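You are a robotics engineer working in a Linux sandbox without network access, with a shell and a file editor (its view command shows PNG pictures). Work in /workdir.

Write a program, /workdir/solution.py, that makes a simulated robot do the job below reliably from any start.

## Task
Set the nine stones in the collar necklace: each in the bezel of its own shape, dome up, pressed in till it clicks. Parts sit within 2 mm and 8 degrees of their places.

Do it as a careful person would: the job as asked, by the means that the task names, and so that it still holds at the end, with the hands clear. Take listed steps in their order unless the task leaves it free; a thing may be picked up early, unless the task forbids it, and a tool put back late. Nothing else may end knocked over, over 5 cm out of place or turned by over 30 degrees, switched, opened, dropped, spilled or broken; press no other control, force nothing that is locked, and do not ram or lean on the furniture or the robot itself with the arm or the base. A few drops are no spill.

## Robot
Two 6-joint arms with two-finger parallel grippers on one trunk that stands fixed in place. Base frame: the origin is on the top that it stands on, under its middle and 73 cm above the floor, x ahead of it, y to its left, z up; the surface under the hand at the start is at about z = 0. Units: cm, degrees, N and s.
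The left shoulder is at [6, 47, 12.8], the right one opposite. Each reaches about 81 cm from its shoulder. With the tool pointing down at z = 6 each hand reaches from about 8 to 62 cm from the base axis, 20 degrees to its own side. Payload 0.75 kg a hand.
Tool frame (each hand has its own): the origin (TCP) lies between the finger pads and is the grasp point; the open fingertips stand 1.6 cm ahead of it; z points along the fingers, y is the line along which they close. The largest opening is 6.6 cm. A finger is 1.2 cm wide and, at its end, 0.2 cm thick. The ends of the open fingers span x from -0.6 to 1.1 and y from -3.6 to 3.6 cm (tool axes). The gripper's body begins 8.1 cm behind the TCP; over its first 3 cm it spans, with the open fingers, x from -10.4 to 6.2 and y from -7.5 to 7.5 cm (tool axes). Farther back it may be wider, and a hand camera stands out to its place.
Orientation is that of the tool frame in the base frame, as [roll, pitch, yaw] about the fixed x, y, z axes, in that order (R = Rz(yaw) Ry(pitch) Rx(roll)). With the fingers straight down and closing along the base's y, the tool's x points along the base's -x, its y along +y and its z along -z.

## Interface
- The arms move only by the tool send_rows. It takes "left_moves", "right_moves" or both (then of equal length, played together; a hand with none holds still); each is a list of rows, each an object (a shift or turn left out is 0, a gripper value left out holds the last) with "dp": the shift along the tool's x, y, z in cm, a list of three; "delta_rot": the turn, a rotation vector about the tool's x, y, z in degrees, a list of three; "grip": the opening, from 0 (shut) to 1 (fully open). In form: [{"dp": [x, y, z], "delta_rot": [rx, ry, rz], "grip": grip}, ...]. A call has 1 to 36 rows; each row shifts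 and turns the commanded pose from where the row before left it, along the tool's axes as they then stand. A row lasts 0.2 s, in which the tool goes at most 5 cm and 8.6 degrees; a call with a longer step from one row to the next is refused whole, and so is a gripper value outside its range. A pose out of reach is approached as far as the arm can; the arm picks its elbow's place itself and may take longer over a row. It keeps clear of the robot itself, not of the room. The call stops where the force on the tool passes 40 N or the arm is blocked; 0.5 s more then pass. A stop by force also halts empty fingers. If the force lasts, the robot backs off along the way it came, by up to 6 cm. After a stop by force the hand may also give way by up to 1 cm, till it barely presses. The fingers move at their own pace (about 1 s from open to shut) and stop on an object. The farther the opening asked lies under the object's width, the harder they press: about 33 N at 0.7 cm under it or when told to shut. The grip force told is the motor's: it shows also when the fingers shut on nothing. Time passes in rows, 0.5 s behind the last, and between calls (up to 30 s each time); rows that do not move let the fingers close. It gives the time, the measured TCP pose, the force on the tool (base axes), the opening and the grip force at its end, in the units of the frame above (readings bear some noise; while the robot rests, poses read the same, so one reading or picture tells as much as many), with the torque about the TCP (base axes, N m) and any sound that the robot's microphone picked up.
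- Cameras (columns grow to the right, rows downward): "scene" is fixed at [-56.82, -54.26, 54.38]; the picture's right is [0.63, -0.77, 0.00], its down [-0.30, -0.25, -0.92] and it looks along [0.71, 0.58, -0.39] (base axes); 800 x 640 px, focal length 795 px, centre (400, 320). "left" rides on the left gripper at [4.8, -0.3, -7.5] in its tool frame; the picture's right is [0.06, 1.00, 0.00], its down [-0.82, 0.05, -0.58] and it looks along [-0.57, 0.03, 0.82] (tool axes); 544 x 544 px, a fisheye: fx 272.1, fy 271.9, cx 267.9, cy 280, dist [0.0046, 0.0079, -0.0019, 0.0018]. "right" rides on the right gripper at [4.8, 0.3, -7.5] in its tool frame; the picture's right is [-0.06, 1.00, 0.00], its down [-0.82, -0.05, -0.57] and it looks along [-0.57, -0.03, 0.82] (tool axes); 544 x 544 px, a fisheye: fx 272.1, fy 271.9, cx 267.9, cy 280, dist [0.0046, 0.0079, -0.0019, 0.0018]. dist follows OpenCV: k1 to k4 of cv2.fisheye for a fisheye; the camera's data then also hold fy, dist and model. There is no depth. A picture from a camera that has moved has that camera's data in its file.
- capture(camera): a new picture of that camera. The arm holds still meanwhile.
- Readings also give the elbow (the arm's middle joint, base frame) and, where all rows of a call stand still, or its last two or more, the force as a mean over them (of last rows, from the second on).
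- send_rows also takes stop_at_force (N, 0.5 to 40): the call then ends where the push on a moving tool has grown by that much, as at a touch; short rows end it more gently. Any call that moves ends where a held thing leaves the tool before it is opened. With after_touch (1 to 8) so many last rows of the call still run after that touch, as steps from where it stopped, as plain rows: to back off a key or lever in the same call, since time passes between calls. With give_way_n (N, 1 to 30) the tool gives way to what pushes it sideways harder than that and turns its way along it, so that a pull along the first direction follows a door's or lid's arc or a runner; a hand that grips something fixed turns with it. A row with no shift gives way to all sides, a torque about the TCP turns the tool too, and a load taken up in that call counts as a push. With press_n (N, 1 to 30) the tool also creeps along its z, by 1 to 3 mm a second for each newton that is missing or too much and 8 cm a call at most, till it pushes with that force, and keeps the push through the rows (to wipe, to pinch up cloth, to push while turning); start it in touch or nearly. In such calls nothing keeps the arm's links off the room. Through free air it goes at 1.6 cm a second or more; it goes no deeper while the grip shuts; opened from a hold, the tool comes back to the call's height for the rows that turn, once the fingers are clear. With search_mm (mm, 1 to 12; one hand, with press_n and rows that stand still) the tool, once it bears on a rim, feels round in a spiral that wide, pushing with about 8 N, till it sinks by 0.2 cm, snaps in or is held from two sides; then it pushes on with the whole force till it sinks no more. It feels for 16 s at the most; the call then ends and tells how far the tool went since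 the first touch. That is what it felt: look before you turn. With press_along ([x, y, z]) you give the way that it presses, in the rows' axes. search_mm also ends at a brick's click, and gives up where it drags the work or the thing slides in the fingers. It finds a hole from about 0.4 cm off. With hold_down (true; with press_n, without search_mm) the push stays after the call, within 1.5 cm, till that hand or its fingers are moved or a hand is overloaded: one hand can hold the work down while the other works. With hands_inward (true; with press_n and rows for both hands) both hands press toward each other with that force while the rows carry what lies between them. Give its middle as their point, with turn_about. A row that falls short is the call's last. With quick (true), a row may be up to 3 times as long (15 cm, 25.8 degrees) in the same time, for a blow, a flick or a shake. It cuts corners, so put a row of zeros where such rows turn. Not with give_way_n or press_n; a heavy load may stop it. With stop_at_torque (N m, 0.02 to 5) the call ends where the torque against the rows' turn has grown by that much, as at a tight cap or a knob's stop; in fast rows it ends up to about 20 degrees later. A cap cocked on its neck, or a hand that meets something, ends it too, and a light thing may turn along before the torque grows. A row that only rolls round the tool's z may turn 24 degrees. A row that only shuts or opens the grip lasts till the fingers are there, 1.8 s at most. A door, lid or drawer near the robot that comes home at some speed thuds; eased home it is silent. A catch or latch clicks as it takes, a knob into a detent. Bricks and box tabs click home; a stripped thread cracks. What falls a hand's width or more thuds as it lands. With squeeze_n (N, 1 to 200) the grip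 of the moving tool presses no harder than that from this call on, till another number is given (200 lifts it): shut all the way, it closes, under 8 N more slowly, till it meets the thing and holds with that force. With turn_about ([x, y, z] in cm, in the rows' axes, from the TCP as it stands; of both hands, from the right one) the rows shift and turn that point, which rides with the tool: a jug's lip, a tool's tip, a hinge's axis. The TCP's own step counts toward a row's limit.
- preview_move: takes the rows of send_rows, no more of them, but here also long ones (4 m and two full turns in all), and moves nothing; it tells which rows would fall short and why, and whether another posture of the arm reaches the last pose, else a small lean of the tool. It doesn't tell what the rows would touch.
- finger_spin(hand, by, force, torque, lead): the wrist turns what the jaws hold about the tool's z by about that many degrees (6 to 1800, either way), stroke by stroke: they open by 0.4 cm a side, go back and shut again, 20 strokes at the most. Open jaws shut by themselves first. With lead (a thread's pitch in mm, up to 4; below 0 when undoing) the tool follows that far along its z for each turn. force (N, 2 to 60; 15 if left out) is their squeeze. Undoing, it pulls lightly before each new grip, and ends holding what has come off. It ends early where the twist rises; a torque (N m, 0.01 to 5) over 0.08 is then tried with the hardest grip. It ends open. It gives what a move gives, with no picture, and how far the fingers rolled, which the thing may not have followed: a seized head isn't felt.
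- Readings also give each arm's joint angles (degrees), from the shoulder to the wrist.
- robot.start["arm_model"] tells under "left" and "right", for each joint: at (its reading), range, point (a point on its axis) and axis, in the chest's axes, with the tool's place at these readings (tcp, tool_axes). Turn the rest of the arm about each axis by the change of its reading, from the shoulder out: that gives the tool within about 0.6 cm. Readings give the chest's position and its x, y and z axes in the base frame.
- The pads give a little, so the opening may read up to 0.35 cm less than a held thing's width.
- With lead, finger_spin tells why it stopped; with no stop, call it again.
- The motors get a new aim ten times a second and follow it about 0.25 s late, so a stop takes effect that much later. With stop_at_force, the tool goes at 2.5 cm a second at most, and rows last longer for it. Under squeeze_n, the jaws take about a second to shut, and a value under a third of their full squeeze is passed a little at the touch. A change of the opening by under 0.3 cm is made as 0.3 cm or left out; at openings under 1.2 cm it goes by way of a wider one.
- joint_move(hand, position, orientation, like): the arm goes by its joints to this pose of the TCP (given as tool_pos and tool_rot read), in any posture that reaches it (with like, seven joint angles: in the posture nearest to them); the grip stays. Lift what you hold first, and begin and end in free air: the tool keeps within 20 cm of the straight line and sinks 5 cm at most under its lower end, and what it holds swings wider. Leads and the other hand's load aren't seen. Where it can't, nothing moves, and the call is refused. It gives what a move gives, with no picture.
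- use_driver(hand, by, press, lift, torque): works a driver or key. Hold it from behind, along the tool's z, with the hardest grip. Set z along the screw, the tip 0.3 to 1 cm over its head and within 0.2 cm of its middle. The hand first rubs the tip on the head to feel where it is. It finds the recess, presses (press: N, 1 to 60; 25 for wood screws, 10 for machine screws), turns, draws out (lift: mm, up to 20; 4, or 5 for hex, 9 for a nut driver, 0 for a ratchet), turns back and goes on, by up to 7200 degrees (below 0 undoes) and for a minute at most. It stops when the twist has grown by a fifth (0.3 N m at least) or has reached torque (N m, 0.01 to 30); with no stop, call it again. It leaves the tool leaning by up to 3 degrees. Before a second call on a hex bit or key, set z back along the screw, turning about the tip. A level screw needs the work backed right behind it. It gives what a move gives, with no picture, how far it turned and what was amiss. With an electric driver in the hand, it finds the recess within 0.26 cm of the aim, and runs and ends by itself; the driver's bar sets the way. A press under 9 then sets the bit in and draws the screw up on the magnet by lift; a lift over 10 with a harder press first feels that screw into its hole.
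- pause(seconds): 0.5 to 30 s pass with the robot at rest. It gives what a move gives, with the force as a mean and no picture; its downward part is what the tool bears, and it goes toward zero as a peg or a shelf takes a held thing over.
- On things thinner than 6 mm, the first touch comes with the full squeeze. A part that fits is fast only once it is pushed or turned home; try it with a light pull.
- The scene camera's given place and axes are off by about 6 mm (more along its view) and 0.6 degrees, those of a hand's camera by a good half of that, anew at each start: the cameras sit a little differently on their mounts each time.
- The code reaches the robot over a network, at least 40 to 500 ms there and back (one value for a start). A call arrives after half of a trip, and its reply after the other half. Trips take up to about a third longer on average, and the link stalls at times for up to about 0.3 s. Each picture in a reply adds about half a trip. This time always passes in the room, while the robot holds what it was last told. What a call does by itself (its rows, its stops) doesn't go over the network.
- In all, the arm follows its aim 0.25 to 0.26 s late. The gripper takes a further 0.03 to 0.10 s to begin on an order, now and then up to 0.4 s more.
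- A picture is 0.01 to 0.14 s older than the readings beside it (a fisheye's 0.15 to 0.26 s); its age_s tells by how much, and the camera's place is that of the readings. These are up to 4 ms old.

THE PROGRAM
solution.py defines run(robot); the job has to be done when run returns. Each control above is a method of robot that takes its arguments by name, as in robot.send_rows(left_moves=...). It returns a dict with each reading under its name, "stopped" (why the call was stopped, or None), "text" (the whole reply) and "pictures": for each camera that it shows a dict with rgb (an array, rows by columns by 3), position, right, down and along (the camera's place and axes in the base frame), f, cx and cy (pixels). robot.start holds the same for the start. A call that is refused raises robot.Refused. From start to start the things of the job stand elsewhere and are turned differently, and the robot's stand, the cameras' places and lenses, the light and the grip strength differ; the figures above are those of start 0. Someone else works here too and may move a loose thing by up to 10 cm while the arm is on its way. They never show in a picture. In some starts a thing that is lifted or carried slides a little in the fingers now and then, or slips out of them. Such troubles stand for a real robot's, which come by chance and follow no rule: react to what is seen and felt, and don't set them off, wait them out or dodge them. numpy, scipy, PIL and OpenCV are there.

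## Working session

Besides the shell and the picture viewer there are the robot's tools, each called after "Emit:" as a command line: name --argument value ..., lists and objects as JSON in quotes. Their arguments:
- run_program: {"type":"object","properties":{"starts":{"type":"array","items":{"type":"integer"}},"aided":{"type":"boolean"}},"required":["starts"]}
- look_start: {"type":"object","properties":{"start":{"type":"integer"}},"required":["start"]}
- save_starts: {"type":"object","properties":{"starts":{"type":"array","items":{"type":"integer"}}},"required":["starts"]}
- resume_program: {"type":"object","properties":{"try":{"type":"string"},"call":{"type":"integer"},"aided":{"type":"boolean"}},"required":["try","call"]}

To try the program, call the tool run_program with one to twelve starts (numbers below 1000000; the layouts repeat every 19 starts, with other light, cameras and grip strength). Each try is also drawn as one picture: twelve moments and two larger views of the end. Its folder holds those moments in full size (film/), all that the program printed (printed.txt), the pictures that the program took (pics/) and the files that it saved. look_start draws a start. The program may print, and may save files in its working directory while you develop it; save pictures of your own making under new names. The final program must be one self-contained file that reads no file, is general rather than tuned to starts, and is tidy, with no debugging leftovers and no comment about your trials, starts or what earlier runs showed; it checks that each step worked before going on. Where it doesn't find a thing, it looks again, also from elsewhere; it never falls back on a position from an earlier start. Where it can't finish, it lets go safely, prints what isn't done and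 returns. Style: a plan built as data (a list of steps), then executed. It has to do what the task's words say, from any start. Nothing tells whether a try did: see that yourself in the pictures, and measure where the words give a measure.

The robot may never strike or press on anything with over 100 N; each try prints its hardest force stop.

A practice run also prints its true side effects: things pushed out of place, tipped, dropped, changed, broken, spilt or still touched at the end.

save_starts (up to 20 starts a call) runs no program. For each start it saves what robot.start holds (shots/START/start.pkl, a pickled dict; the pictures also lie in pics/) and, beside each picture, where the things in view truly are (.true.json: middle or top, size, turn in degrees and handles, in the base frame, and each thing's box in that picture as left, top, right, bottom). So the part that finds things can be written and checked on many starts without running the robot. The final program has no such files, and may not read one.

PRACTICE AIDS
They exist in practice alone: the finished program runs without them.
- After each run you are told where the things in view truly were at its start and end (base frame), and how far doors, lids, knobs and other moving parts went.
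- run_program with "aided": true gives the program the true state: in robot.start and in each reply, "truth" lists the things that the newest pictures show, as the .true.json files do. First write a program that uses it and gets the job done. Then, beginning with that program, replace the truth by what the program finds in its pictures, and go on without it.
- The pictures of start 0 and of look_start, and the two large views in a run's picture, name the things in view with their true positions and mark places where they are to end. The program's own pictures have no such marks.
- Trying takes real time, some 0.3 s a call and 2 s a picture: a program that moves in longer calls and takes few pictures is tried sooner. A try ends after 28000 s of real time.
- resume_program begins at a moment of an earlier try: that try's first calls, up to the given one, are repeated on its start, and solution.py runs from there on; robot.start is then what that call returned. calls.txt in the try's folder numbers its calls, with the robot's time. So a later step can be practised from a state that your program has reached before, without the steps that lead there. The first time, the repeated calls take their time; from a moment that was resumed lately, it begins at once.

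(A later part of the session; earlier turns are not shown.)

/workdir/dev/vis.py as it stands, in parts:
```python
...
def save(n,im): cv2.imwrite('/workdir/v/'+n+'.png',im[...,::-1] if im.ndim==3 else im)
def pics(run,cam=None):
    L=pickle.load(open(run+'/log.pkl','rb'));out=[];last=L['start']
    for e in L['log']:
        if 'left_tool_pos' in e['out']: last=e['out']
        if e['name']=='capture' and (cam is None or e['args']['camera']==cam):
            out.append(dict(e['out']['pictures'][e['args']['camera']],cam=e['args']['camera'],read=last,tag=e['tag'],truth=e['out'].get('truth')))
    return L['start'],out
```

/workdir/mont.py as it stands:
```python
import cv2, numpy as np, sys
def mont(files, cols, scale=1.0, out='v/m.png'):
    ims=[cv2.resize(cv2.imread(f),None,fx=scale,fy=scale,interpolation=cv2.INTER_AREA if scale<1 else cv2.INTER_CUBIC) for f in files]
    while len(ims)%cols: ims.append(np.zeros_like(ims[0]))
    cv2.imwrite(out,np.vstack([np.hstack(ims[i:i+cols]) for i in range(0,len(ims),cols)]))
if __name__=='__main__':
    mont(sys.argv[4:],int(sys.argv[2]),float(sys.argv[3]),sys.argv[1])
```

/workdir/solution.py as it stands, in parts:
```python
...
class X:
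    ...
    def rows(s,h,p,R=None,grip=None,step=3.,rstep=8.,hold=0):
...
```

View /workdir/v/m.png

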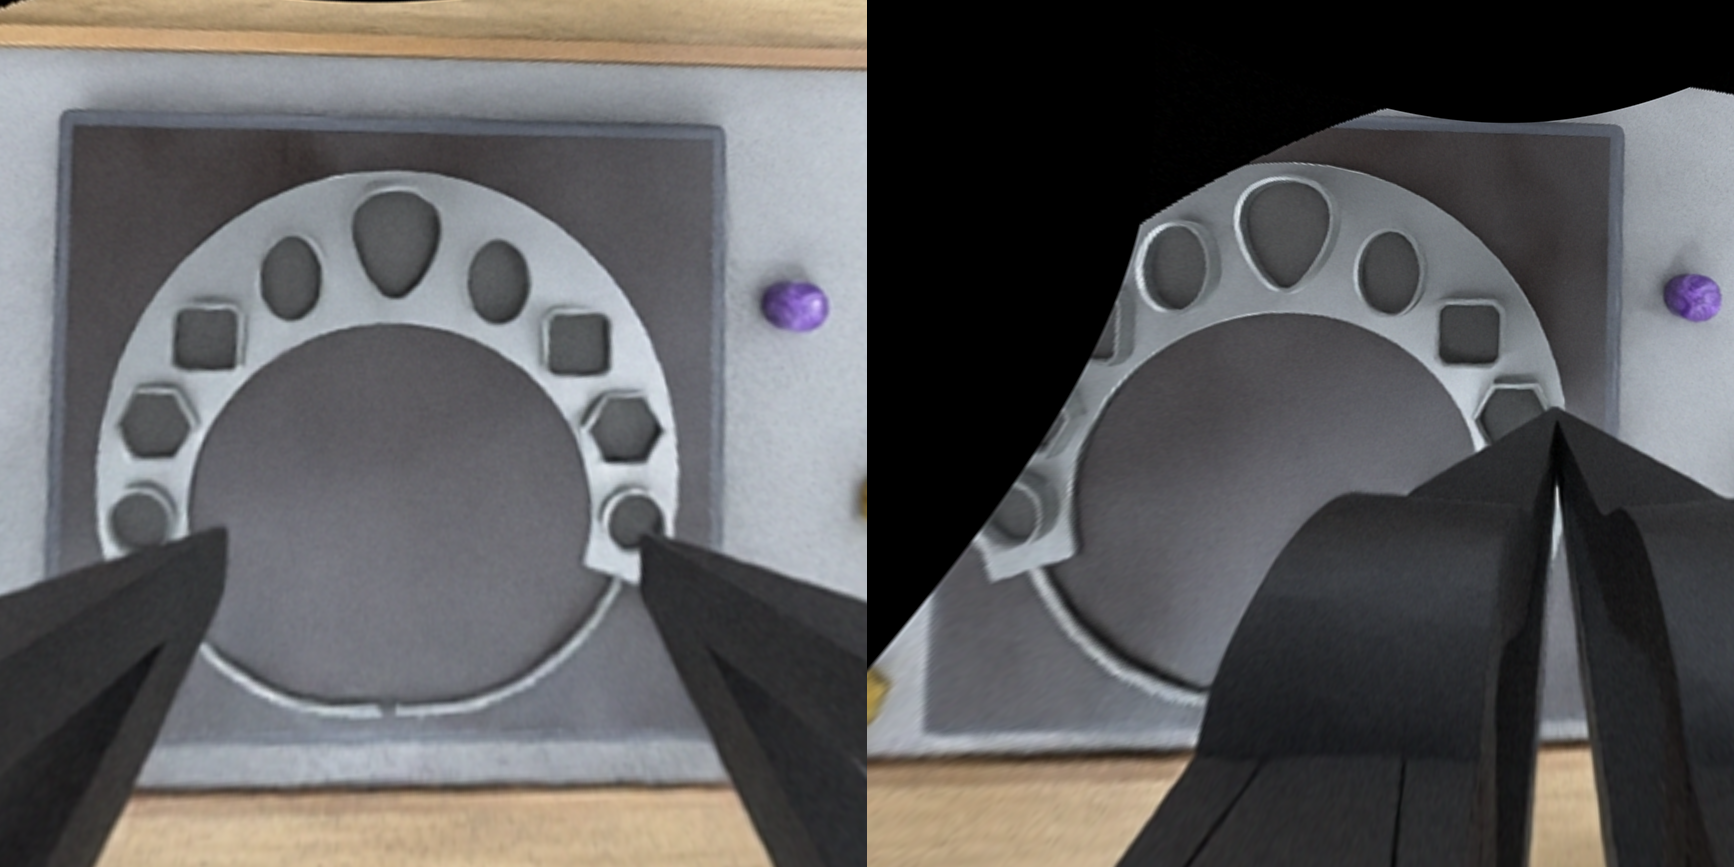

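View /workdir/v/z.png

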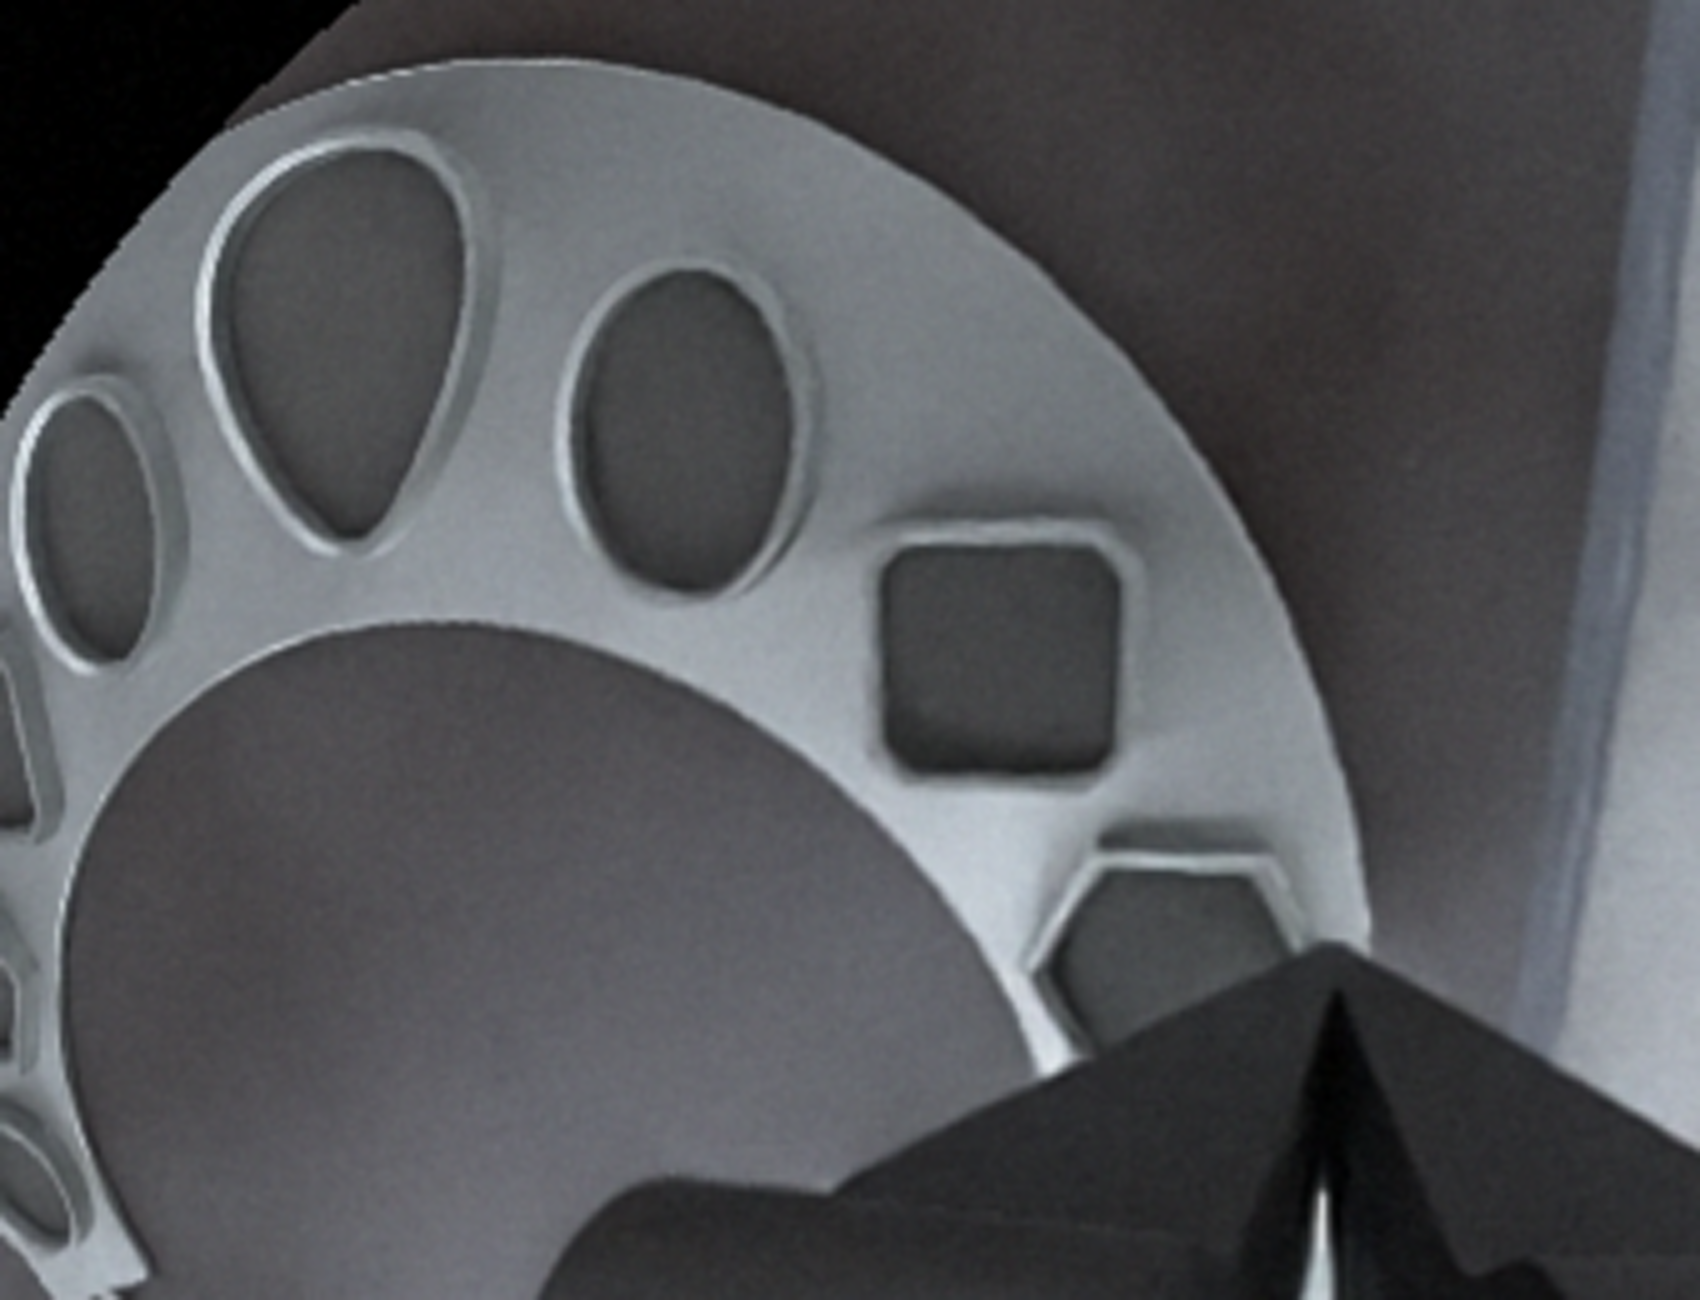

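```bash
cd /workdir/dev; cat > logwrap.py <<'E'


# ---- development wrapper
import pickle as _pickle, time as _time
class _Log:
    def __init__(s,r):
        s._r=r; s.start=r.start; s.Refused=r.Refused; s.log=[]; s.tag=''; s.t0=_time.time()
    def __getattr__(s,name):
        def f(**k):
            t=_time.time()
            o=getattr(s._r,name)(**k)
            s.log.append(dict(name=name,tag=s.tag,args=k,out=o,wall=_time.time()-t))
            return o
        return f
    def note(s,**k):
        if s.log: s.log[-1].setdefault('notes',{}).update(k)
_run=run
def run(robot):
    np.set_printoptions(precision=2,suppress=True,linewidth=200)
    r=_Log(robot)
    try: _run(r)
    finally:
        print('wall',round(_time.time()-r.t0),'in pictures',round(sum(e['wall'] for e in r.log if e['name']=='capture')),'n',sum(e['name']=='capture' for e in r.log),'in moves',round(sum(e['wall'] for e in r.log if e['name']!='capture')))
        _pickle.dump(dict(start=robot.start,log=r.log),open('log.pkl','wb'))
E
cat > mot.py <<'E'
import numpy as np, cv2
from scipy.spatial.transform import Rotation as Ro
DOWN=np.array([[-1.,0,0],[0,1,0],[0,0,-1]])
def Rz(a): return Ro.from_euler('z',a,degrees=True).as_matrix()
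def rot(v): return Ro.from_rotvec(v,degrees=True).as_matrix()
def rvec(R): return Ro.from_matrix(R).as_rotvec(degrees=True)
class Arm:
    IDX=[0,1,3,4,5,6]
    def __init__(s,robot,h):
        s.robot=robot; s.h=h
        start=robot.start
        m=start['arm_model'][h]
        C=np.array(start['chest axes'],float).T; c=np.array(start['chest position'],float)
        s.q0=np.array(m['at'])[s.IDX]
        s.pts=np.array(m['point'])[s.IDX]@C.T+c
        ax=np.array(m['axis'])[s.IDX]@C.T; s.ax=ax/np.linalg.norm(ax,axis=1)[:,None]
        s.tcp=C@np.array(m['tcp'])+c
        s.R0=Ro.from_matrix(C@np.array(m['tool_axes']).T).as_matrix()
        s.read(start); s.cmd=(s.p,s.R); s.qc=s.q.copy()
        s.half=np.array([.3,.55,.47,.15,.15,.3]); s.mid=np.zeros(6)
    def fk(s,q):
        R=np.eye(3);t=np.zeros(3);A=[];P=[]
        for a,p,d in zip(s.ax,s.pts,np.radians(q-s.q0)):
            A.append(R@a);P.append(R@p+t)
            Q=cv2.Rodrigues(a*d)[0]
            t=R@(p-Q@p)+t;R=R@Q
        p=R@s.tcp+t
        A=np.array(A)
        return p,R@s.R0,np.vstack([np.cross(A,p-np.array(P)).T*np.pi/180,A.T])
    def ik(s,p,R,q):
        q=np.array(q,float)
        for _ in range(30):
            a,B,J=s.fk(q)
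            e=np.r_[p-a,rvec(R@B.T)]
            d=np.linalg.solve(J.T@J+1e-6*np.eye(6),J.T@e); 
            q+=d*min(1,20/max(1e-9,abs(d).max()))
            if abs(d).max()<1e-4: break
        return q
    def read(s,o):
        s.o=o; h=s.h
        s.p=np.array(o[h+'_tool_pos'],float); s.R=Ro.from_euler('xyz',o[h+'_tool_rot'],degrees=True).as_matrix()
        s.q=s.ik(s.p,s.R,np.array(o[h+'_joint angles'])[s.IDX])
    def move(s,p,R,grip=None,step=3.,rstep=6.5,hold=1,**k):
        p=np.array(p,float); rv=rvec(R@s.R.T)
        n=int(max(1,np.ceil(np.linalg.norm(p-s.p)/step),np.ceil(np.linalg.norm(rv)/rstep)))
        q=s.q; qc=s.qc.copy(); rows=[]; way=np.zeros(6); pc,Rc=s.cmd
        for i in range(1,n+1):
            qn=s.ik(s.p+(p-s.p)*i/n,rot(rv*i/n)@s.R,q)
            go=abs(qn-q)>np.array([.025,.03,.04,.12,.08,.2])/n
            way=np.where(go,np.sign(qn-q),way)
            qc=np.where(way!=0,qn+s.mid+way*s.half,qc); q=qn
            pn,Rn,_=s.fk(qc)
            r=dict(dp=(Rc.T@(pn-pc)).tolist(),delta_rot=rvec(Rc.T@Rn).tolist())
            if grip is not None: r['grip']=grip
            rows.append(r); pc,Rc=pn,Rn
        rows+=[dict(dp=[0,0,0])]*hold
        q0=s.q
        for i in range(0,len(rows),36):
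            s.read(s.robot.send_rows(**{s.h+'_moves':rows[i:i+36]},**k))
        s.cmd=(pc,Rc); s.qc=qc
        lag=qc-s.q
        moved=(way!=0)&(abs(s.q-q0)>0.1)
        err=lag-s.mid-way*s.half
        s.mid+=np.where(way!=0,0.5*err,0)
        s.robot.note(lag=lag,way=way,qt=q,q=s.q,pt=p,Rt=R,mid=s.mid.copy())
        print(s.h,'t',s.o['clock'],'to',p,'err',s.p-p,'rerr',rvec(s.R@R.T),'way',way.astype(int),'lag',lag,s.o['stopped'] or '')
E
cat > e3.py <<'E'
def run(robot):
    A={h:Arm(robot,h) for h in ('left','right')}
    T={}
    for t in robot.start['truth']: T.setdefault(t['name'],[]).append(t)
    c=np.array(T['collar necklace'][0]['centre'])*[1,1,0]
    for h,sg in (('left',1),('right',-1)):
        A[h].move([30,38*sg,20],DOWN)
    for h,sg in (('left',1),('right',-1)):
        a=A[h]
        def shot(p,yaw,grip=None,tilt=(0,0),tag='',again=True):
            robot.tag=tag
            R=rot([tilt[0],tilt[1],0])@Rz(yaw*sg)@DOWN
            a.move(p,R,grip)
            if again: a.move(p,R)
            robot.capture(camera=h)
        M=np.array([1,sg,1])
        shot(c+M*[8,14,14],0,1,tag='n')
        shot(c+M*[3,2,12],0,tag='n')
        shot(c+M*[2,0,7],0,.28,tag='n')
        shot(c+M*[3,8,6],0,.28,tag='n')
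        shot(c+M*[0,8,6],-60,.28,tag='n')
        shot(c+M*[0,12,9],-90,.6,tag='n')
        shot(c+M*[-3,6,6],-180,.28,tag='n')
        shot(c+M*[-5.5,3,6],-180,.28,tag='n')
        shot(c+M*[-6,0,6],-180,.4,tag='n')
        shot(c+M*[-3,3,12],-180,0,tag='n')
        shot(c+M*[0,20,8],-130,1,tag='n')
        shot(c+M*[6,22,8],-50,1,tag='n')
        for name in T:
            for t in T[name]:
                if 'stone' in name and (t['centre'][1]-c[1])*sg>0:
                    shot(np.array(t['centre'])+[0,0,3.5],-50,1,tag=name,again=False)
        a.move([30,38*sg,20],DOWN)
E
cat mot.py e3.py logwrap.py > ../solution.py
```

```text
(no output)
```

Emit:
run_program --starts '[7,26]' --aided true

```text
start 7: the program ran to its end; ended at 112 s after 94 calls; force stops 0; side effects: none; picture: runs/005_start7/film.png
truly, at the start (base frame, cm): teardrop stone middle [18.5, -16.6, 1.6], turned 2.0 degrees; oval stone middle [32.5, 13.6, 1.6], turned -135.0 degrees; oval stone middle [14.4, -18.6, 1.6], turned -4.0 degrees; square stone middle [33.6, -14.4, 1.6], turned -45.0 degrees; square stone middle [16.2, 29.7, 0.7], turned -8.0 degrees; hexagonal stone middle [20.9, 19.6, 1.6], turned 172.0 degrees; hexagonal stone middle [28.5, -20.3, 1.6], turned -93.0 degrees; round stone middle [27.7, 16.9, 1.6], turned -85.0 degrees; round stone middle [15.0, -22.5, 1.6], turned -90.0 degrees; collar necklace middle [22.5, -0.5, 1.9], turned -90.0 degrees; grey bead board middle [22.5, -0.5, 0.6], turned -90.0 degrees
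truly, at the end (base frame, cm): teardrop stone middle [18.5, -16.6, 1.6], turned 2.0 degrees; oval stone middle [32.5, 13.6, 1.6], turned -135.0 degrees; oval stone middle [14.4, -18.6, 1.6], turned -4.0 degrees; square stone middle [33.6, -14.4, 1.6], turned -45.0 degrees; square stone middle [16.2, 29.7, 0.7], turned -8.0 degrees; hexagonal stone middle [20.9, 19.6, 1.6], turned 172.0 degrees; hexagonal stone middle [28.5, -20.3, 1.6], turned -93.0 degrees; round stone middle [27.7, 16.9, 1.6], turned -85.0 degrees; round stone middle [15.0, -22.5, 1.6], turned -90.0 degrees; collar necklace middle [22.5, -0.5, 1.9], turned -90.0 degrees; grey bead board middle [22.5, -0.5, 0.6], turned -90.0 degrees
0.2 -0.1 -0.1] way [1 0 0 0 1 1] lag [ 0.48 -0.09 -0.2   0.53 -0.07  0.09] 
right t 84.2 to [17.  -3.5  6. ] err [-0.11  0.08 -0.09] rerr [-0.4 -0.   0.2] way [ 1  1 -1  1  1  1] lag [ 0.23 -0.35  0.03  0.76 -0.41  0.09] 
right t 85.3 to [17.  -3.5  6. ] err [-0.11 -0.03 -0.24] rerr [-0.3  0.  -0.1] way [-1 -1  1  0 -1  0] lag [-0.42 -1.52  0.67  0.73 -0.44 -0.15] 
right t 86.7 to [16.5 -0.5  6. ] err [0.12 0.01 0.1 ] rerr [-0.1  0.  -0.1] way [ 1  1 -1  0  1  1] lag [ 0.39 -0.35  0.07  0.68 -0.51  0.14] 
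right t 87.8 to [16.5 -0.5  6. ] err [ 0.05 -0.01 -0.14] rerr [ 0.1 -0.  -0.2] way [ 1 -1  1  0 -1  0] lag [ 0.39 -1.45  0.63  0.63 -0.28 -0.01] 
right t 89.5 to [19.5 -3.5 12. ] err [-0.08  0.06 -0.04] rerr [ 0. -0.  0.] way [-1 -1 -1  0  1 -1] lag [-0.36 -1.52 -0.14  0.65 -0.12 -0.59] 
right t 90.6 to [19.5 -3.5 12. ] err [-0.15 -0.06  0.08] rerr [-0.   0.2  0.1] way [-1 -1  1  0  0  0] lag [-0.38 -1.28  0.63  0.45 -0.27 -0.41] 
right t 93.5 to [ 22.5 -20.5   8. ] err [-0.07  0.06  0.27] rerr [ 0.53 -0.47 -0.  ] way [-1 -1  1 -1 -1  1] lag [-0.59 -0.72  0.5   0.55 -0.21 -0.25] 
right t 94.5 to [ 22.5 -20.5   8. ] err [-0.09 -0.02  0.07] rerr [ 0.31  0.26 -0.3 ] way [-1  1 -1  1  1 -1] lag [-0.34  0.31 -0.49  0.34 -0.   -0.65] 
right t 98.2 to [ 28.5 -22.5   8. ] err [0.03 0.01 0.1 ] rerr [0.21 0.09 0.2 ] way [-1  1 -1 -1  1  1] lag [-0.25  0.28 -0.33  0.03 -0.11  0.39] 
right t 99.3 to [ 28.5 -22.5   8. ] err [-0.01 -0.04 -0.02] rerr [ 0.01 -0.14  0.1 ] way [ 1  1  1 -1 -1  1] lag [ 0.25  0.34  0.39  0.25 -0.19  0.18] 
right t 101.2 to [ 18.5 -16.6   5.1] err [ 0.02  0.11 -0.03] rerr [-0.06 -0.08 -0.1 ] way [ 1  1 -1  1 -1  1] lag [ 0.16  0.05 -0.22  0.61 -0.31 -0.09] 
right t 102.8 to [ 14.4 -18.6   5.1] err [ 0.06 -0.06 -0.08] rerr [-0.05 -0.22 -0.2 ] way [ 1 -1  1  1 -1  1] lag [ 0.21 -0.96  0.44  0.83 -0.1  -0.33] 
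right t 105.2 to [ 33.6 -14.4   5.1] err [-0.04  0.03  0.01] rerr [ 0.12  0.29 -0.1 ] way [-1  1 -1  1  1 -1] lag [-0.32  0.11 -0.33  0.36 -0.05 -0.62] 
right t 106.9 to [ 28.5 -20.3   5.1] err [ 0.02 -0.07  0.04] rerr [ 0.13  0.15 -0.  ] way [ 1 -1  1 -1 -1  1] lag [ 0.46 -0.86  0.51 -0.01 -0.32  0.26] 
right t 109.0 to [ 15.  -22.5   5.1] err [ 0.15 -0.06  0.09] rerr [ 0.18 -0.41  0.1 ] way [ 1 -1  1 -1 -1  1] lag [ 0.46 -0.59  0.4   0.51 -0.17  0.05] 
right t 111.9 to [ 30. -38.  20.] err [-0.11  0.35 -0.02] rerr [0.9 0.2 0.2] way [-1  1 -1  1  1  1] lag [-0.3   0.39 -0.55 -0.31  0.23  0.26] 
wall 436 in pictures 311 n 33 in moves 124

start 26: the program ran to its end; ended at 106 s after 94 calls; force stops 0; side effects: none; picture: runs/005_start26/film.png
truly, at the start (base frame, cm): teardrop stone middle [18.5, -16.6, 1.6], turned 2.0 degrees; oval stone middle [32.5, 13.6, 1.6], turned -135.0 degrees; oval stone middle [14.4, -18.6, 1.6], turned -4.0 degrees; square stone middle [33.6, -14.4, 1.6], turned -45.0 degrees; square stone middle [16.2, 29.7, 0.7], turned -8.0 degrees; hexagonal stone middle [20.9, 19.6, 1.6], turned 172.0 degrees; hexagonal stone middle [28.5, -20.3, 1.6], turned -93.0 degrees; round stone middle [27.7, 16.9, 1.6], turned -85.0 degrees; round stone middle [15.0, -22.5, 1.6], turned -90.0 degrees; collar necklace middle [22.5, -0.5, 1.9], turned -90.0 degrees; grey bead board middle [22.5, -0.5, 0.6], turned -90.0 degrees
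truly, at the end (base frame, cm): teardrop stone middle [18.5, -16.6, 1.6], turned 2.0 degrees; oval stone middle [32.5, 13.6, 1.6], turned -135.0 degrees; oval stone middle [14.4, -18.6, 1.6], turned -4.0 degrees; square stone middle [33.6, -14.4, 1.6], turned -45.0 degrees; square stone middle [16.2, 29.7, 0.7], turned -8.0 degrees; hexagonal stone middle [20.9, 19.6, 1.6], turned 172.0 degrees; hexagonal stone middle [28.5, -20.3, 1.6], turned -93.0 degrees; round stone middle [27.7, 16.9, 1.6], turned -85.0 degrees; round stone middle [15.0, -22.5, 1.6], turned -90.0 degrees; collar necklace middle [22.5, -0.5, 1.9], turned -90.0 degrees; grey bead board middle [22.5, -0.5, 0.6], turned -90.0 degrees
 0.1] way [ 1  1 -1  1  1  0] lag [ 0.32  0.12 -0.76  0.48  0.24 -0.27] 
right t 79.8 to [17.  -3.5  6. ] err [ 0.09 -0.01  0.07] rerr [-0.4 -0.2  0.2] way [ 1  1 -1 -1  1  1] lag [ 0.3  -0.14 -0.25  0.61 -0.32  0.21] 
right t 80.8 to [17.  -3.5  6. ] err [ 0.01  0.   -0.11] rerr [-0.2  0.   0. ] way [ 0 -1  1  1 -1  0] lag [ 0.31 -1.36  0.58  0.8  -0.42  0.12] 
right t 82.2 to [16.5 -0.5  6. ] err [ 0.1  -0.03  0.03] rerr [-0.1  0.  -0.1] way [ 1  1 -1  0  1  1] lag [ 0.43 -0.18 -0.3   0.77 -0.25  0.18] 
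right t 83.2 to [16.5 -0.5  6. ] err [ 0.   -0.04 -0.2 ] rerr [-0.   0.  -0.2] way [ 1  0  1  0 -1  0] lag [ 0.38 -0.22  0.29  0.75 -0.1  -0.01] 
right t 84.8 to [19.5 -3.5 12. ] err [-0.07  0.01  0.  ] rerr [0.1 0.2 0.1] way [-1 -1 -1  0  1 -1] lag [-0.21 -1.22 -0.57  0.52  0.08 -0.26] 
right t 85.8 to [19.5 -3.5 12. ] err [-0.07  0.05  0.16] rerr [0.1 0.2 0.2] way [ 0  1 -1 -1  0  0] lag [-0.23 -0.1  -0.29  0.25 -0.24 -0.18] 
right t 88.4 to [ 22.5 -20.5   8. ] err [-0.02 -0.05  0.11] rerr [ 0.26 -0.31  0.  ] way [-1 -1  1 -1 -1  1] lag [-0.28 -0.79  0.25  0.5  -0.03  0.13] 
right t 89.4 to [ 22.5 -20.5   8. ] err [-0.05  0.05  0.  ] rerr [ 0.22  0.05 -0.4 ] way [-1  1 -1  1  1  0] lag [-0.28  0.16 -0.63  0.55  0.33 -0.07] 
right t 93.0 to [ 28.5 -22.5   8. ] err [-0.08  0.18  0.08] rerr [-0.01  0.14  0.3 ] way [-1  1 -1 -1  1  1] lag [-0.52  0.01 -0.26  0.23 -0.07  0.29] 
right t 94.0 to [ 28.5 -22.5   8. ] err [-0.03  0.03 -0.04] rerr [ 0.05  0.22 -0.1 ] way [-1 -1  1  0 -1  0] lag [-0.35 -1.14  0.56  0.12 -0.26  0.25] 
right t 95.8 to [ 18.5 -16.6   5.1] err [ 0.12 -0.22 -0.22] rerr [-0.05 -0.22 -0.2 ] way [ 1  1  1 -1 -1  1] lag [ 0.44  0.04 -0.01  0.56  0.32  0.09] 
right t 97.2 to [ 14.4 -18.6   5.1] err [ 0.08 -0.04  0.13] rerr [ 0.17 -0.27 -0.2 ] way [ 1 -1  1  1 -1  1] lag [ 0.36 -0.75  0.17  0.98  0.04 -0.16] 
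right t 99.7 to [ 33.6 -14.4   5.1] err [-0.02 -0.01  0.19] rerr [ 0.1   0.43 -0.  ] way [-1  1 -1  1  1 -1] lag [-0.08  0.26 -0.44  0.41 -0.22 -0.22] 
right t 101.3 to [ 28.5 -20.3   5.1] err [ 0.07  0.12 -0.02] rerr [ 0.12  0.29 -0.2 ] way [ 1 -1  1 -1 -1  1] lag [ 0.57 -1.17  0.73 -0.03 -0.41  0.32] 
right t 103.2 to [ 15.  -22.5   5.1] err [0.1  0.04 0.09] rerr [ 0.24 -0.33 -0.  ] way [ 1 -1  1 -1 -1  1] lag [ 0.5  -0.82  0.53  0.44 -0.18  0.08] 
right t 106.0 to [ 30. -38.  20.] err [-0.15  0.2  -0.2 ] rerr [ 0.9  0.2 -0.1] way [-1  1 -1  1  1  1] lag [ 0.08  0.36 -0.94 -0.32  0.54  0.34] 
wall 415 in pictures 299 n 33 in moves 115
```

```bash
cd /workdir; ls -la --time-style=full-iso runs/005_start7/log.pkl runs/005_start26/log.pkl;  python3 mont.py v/m.png 4 0.85 $(ls runs/005_start26/pics/*_left.png | tail -n +2)
```

```text
-rw-r--r-- 1 agent agent 32956193 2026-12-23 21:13:53.141638827 +0000 runs/005_start26/log.pkl
-rw-r--r-- 1 agent agent 32956018 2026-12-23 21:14:13.689639694 +0000 runs/005_start7/log.pkl
```

View /workdir/v/m.png

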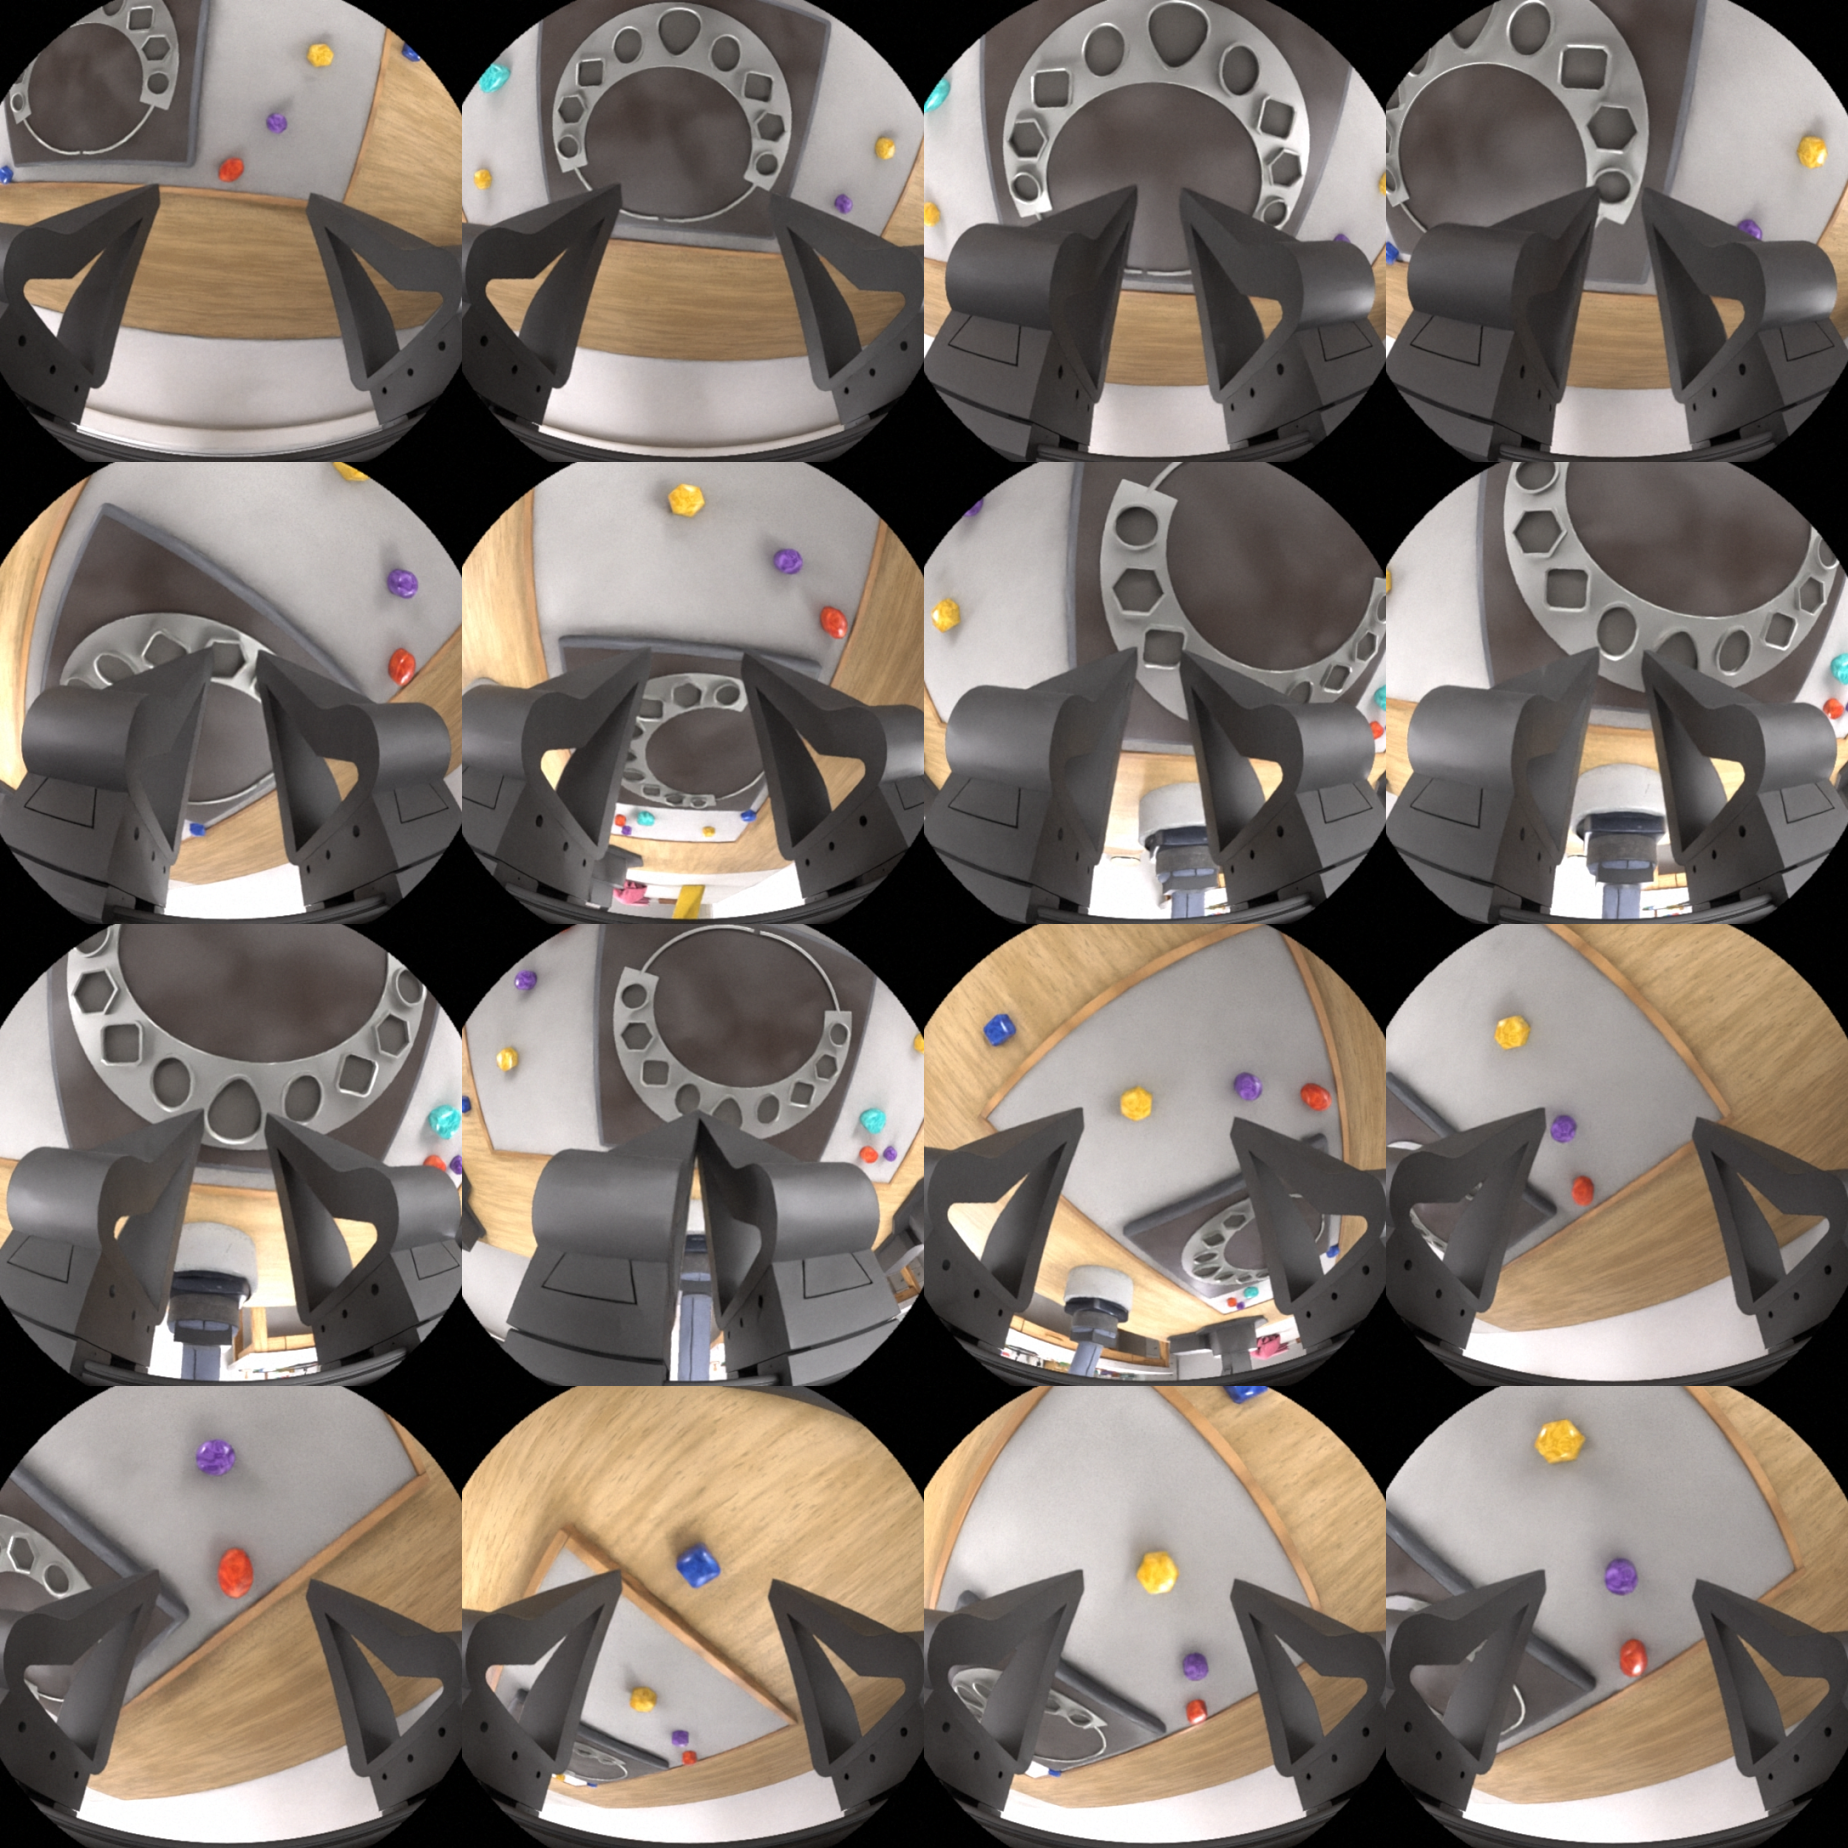

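```bash
cd /workdir/dev; python3 - <<'E'
from vis import *
rows=[]
for run in ['005_start7','005_start26']:
    st,P=pics('../runs/'+run)
    r=[]
    for p in P:
        if 'stone' in p['tag']:
            t=min([t for t in p['truth'] if t['name']==p['tag']],key=lambda t:abs((t['box'][0]+t['box'][2])/2-270)+abs((t['box'][1]+t['box'][3])/2-220))
            b=t['box']; u,v=(b[0]+b[2])//2,(b[1]+b[3])//2
            r.append(cv2.resize(p['rgb'][v-40:v+40,u-40:u+40],None,fx=4.5,fy=4.5,interpolation=cv2.INTER_CUBIC)); print(run,p['cam'],t)
    r.append(r[0]*0); rows+= [np.hstack(r[:5]),np.hstack(r[5:])]
save('m',np.vstack(rows))
im=P[12]['rgb'][200:480,60:480].astype(float); im=(255*(im/255)**0.55).astype(np.uint8)
save('z',cv2.resize(im,None,fx=4,fy=4,interpolation=cv2.INTER_CUBIC))
E
```

```text
Traceback (most recent call last):
  File "<stdin>", line 8, in <module>
  File "<stdin>", line 8, in <lambda>
KeyError: 'box'
```

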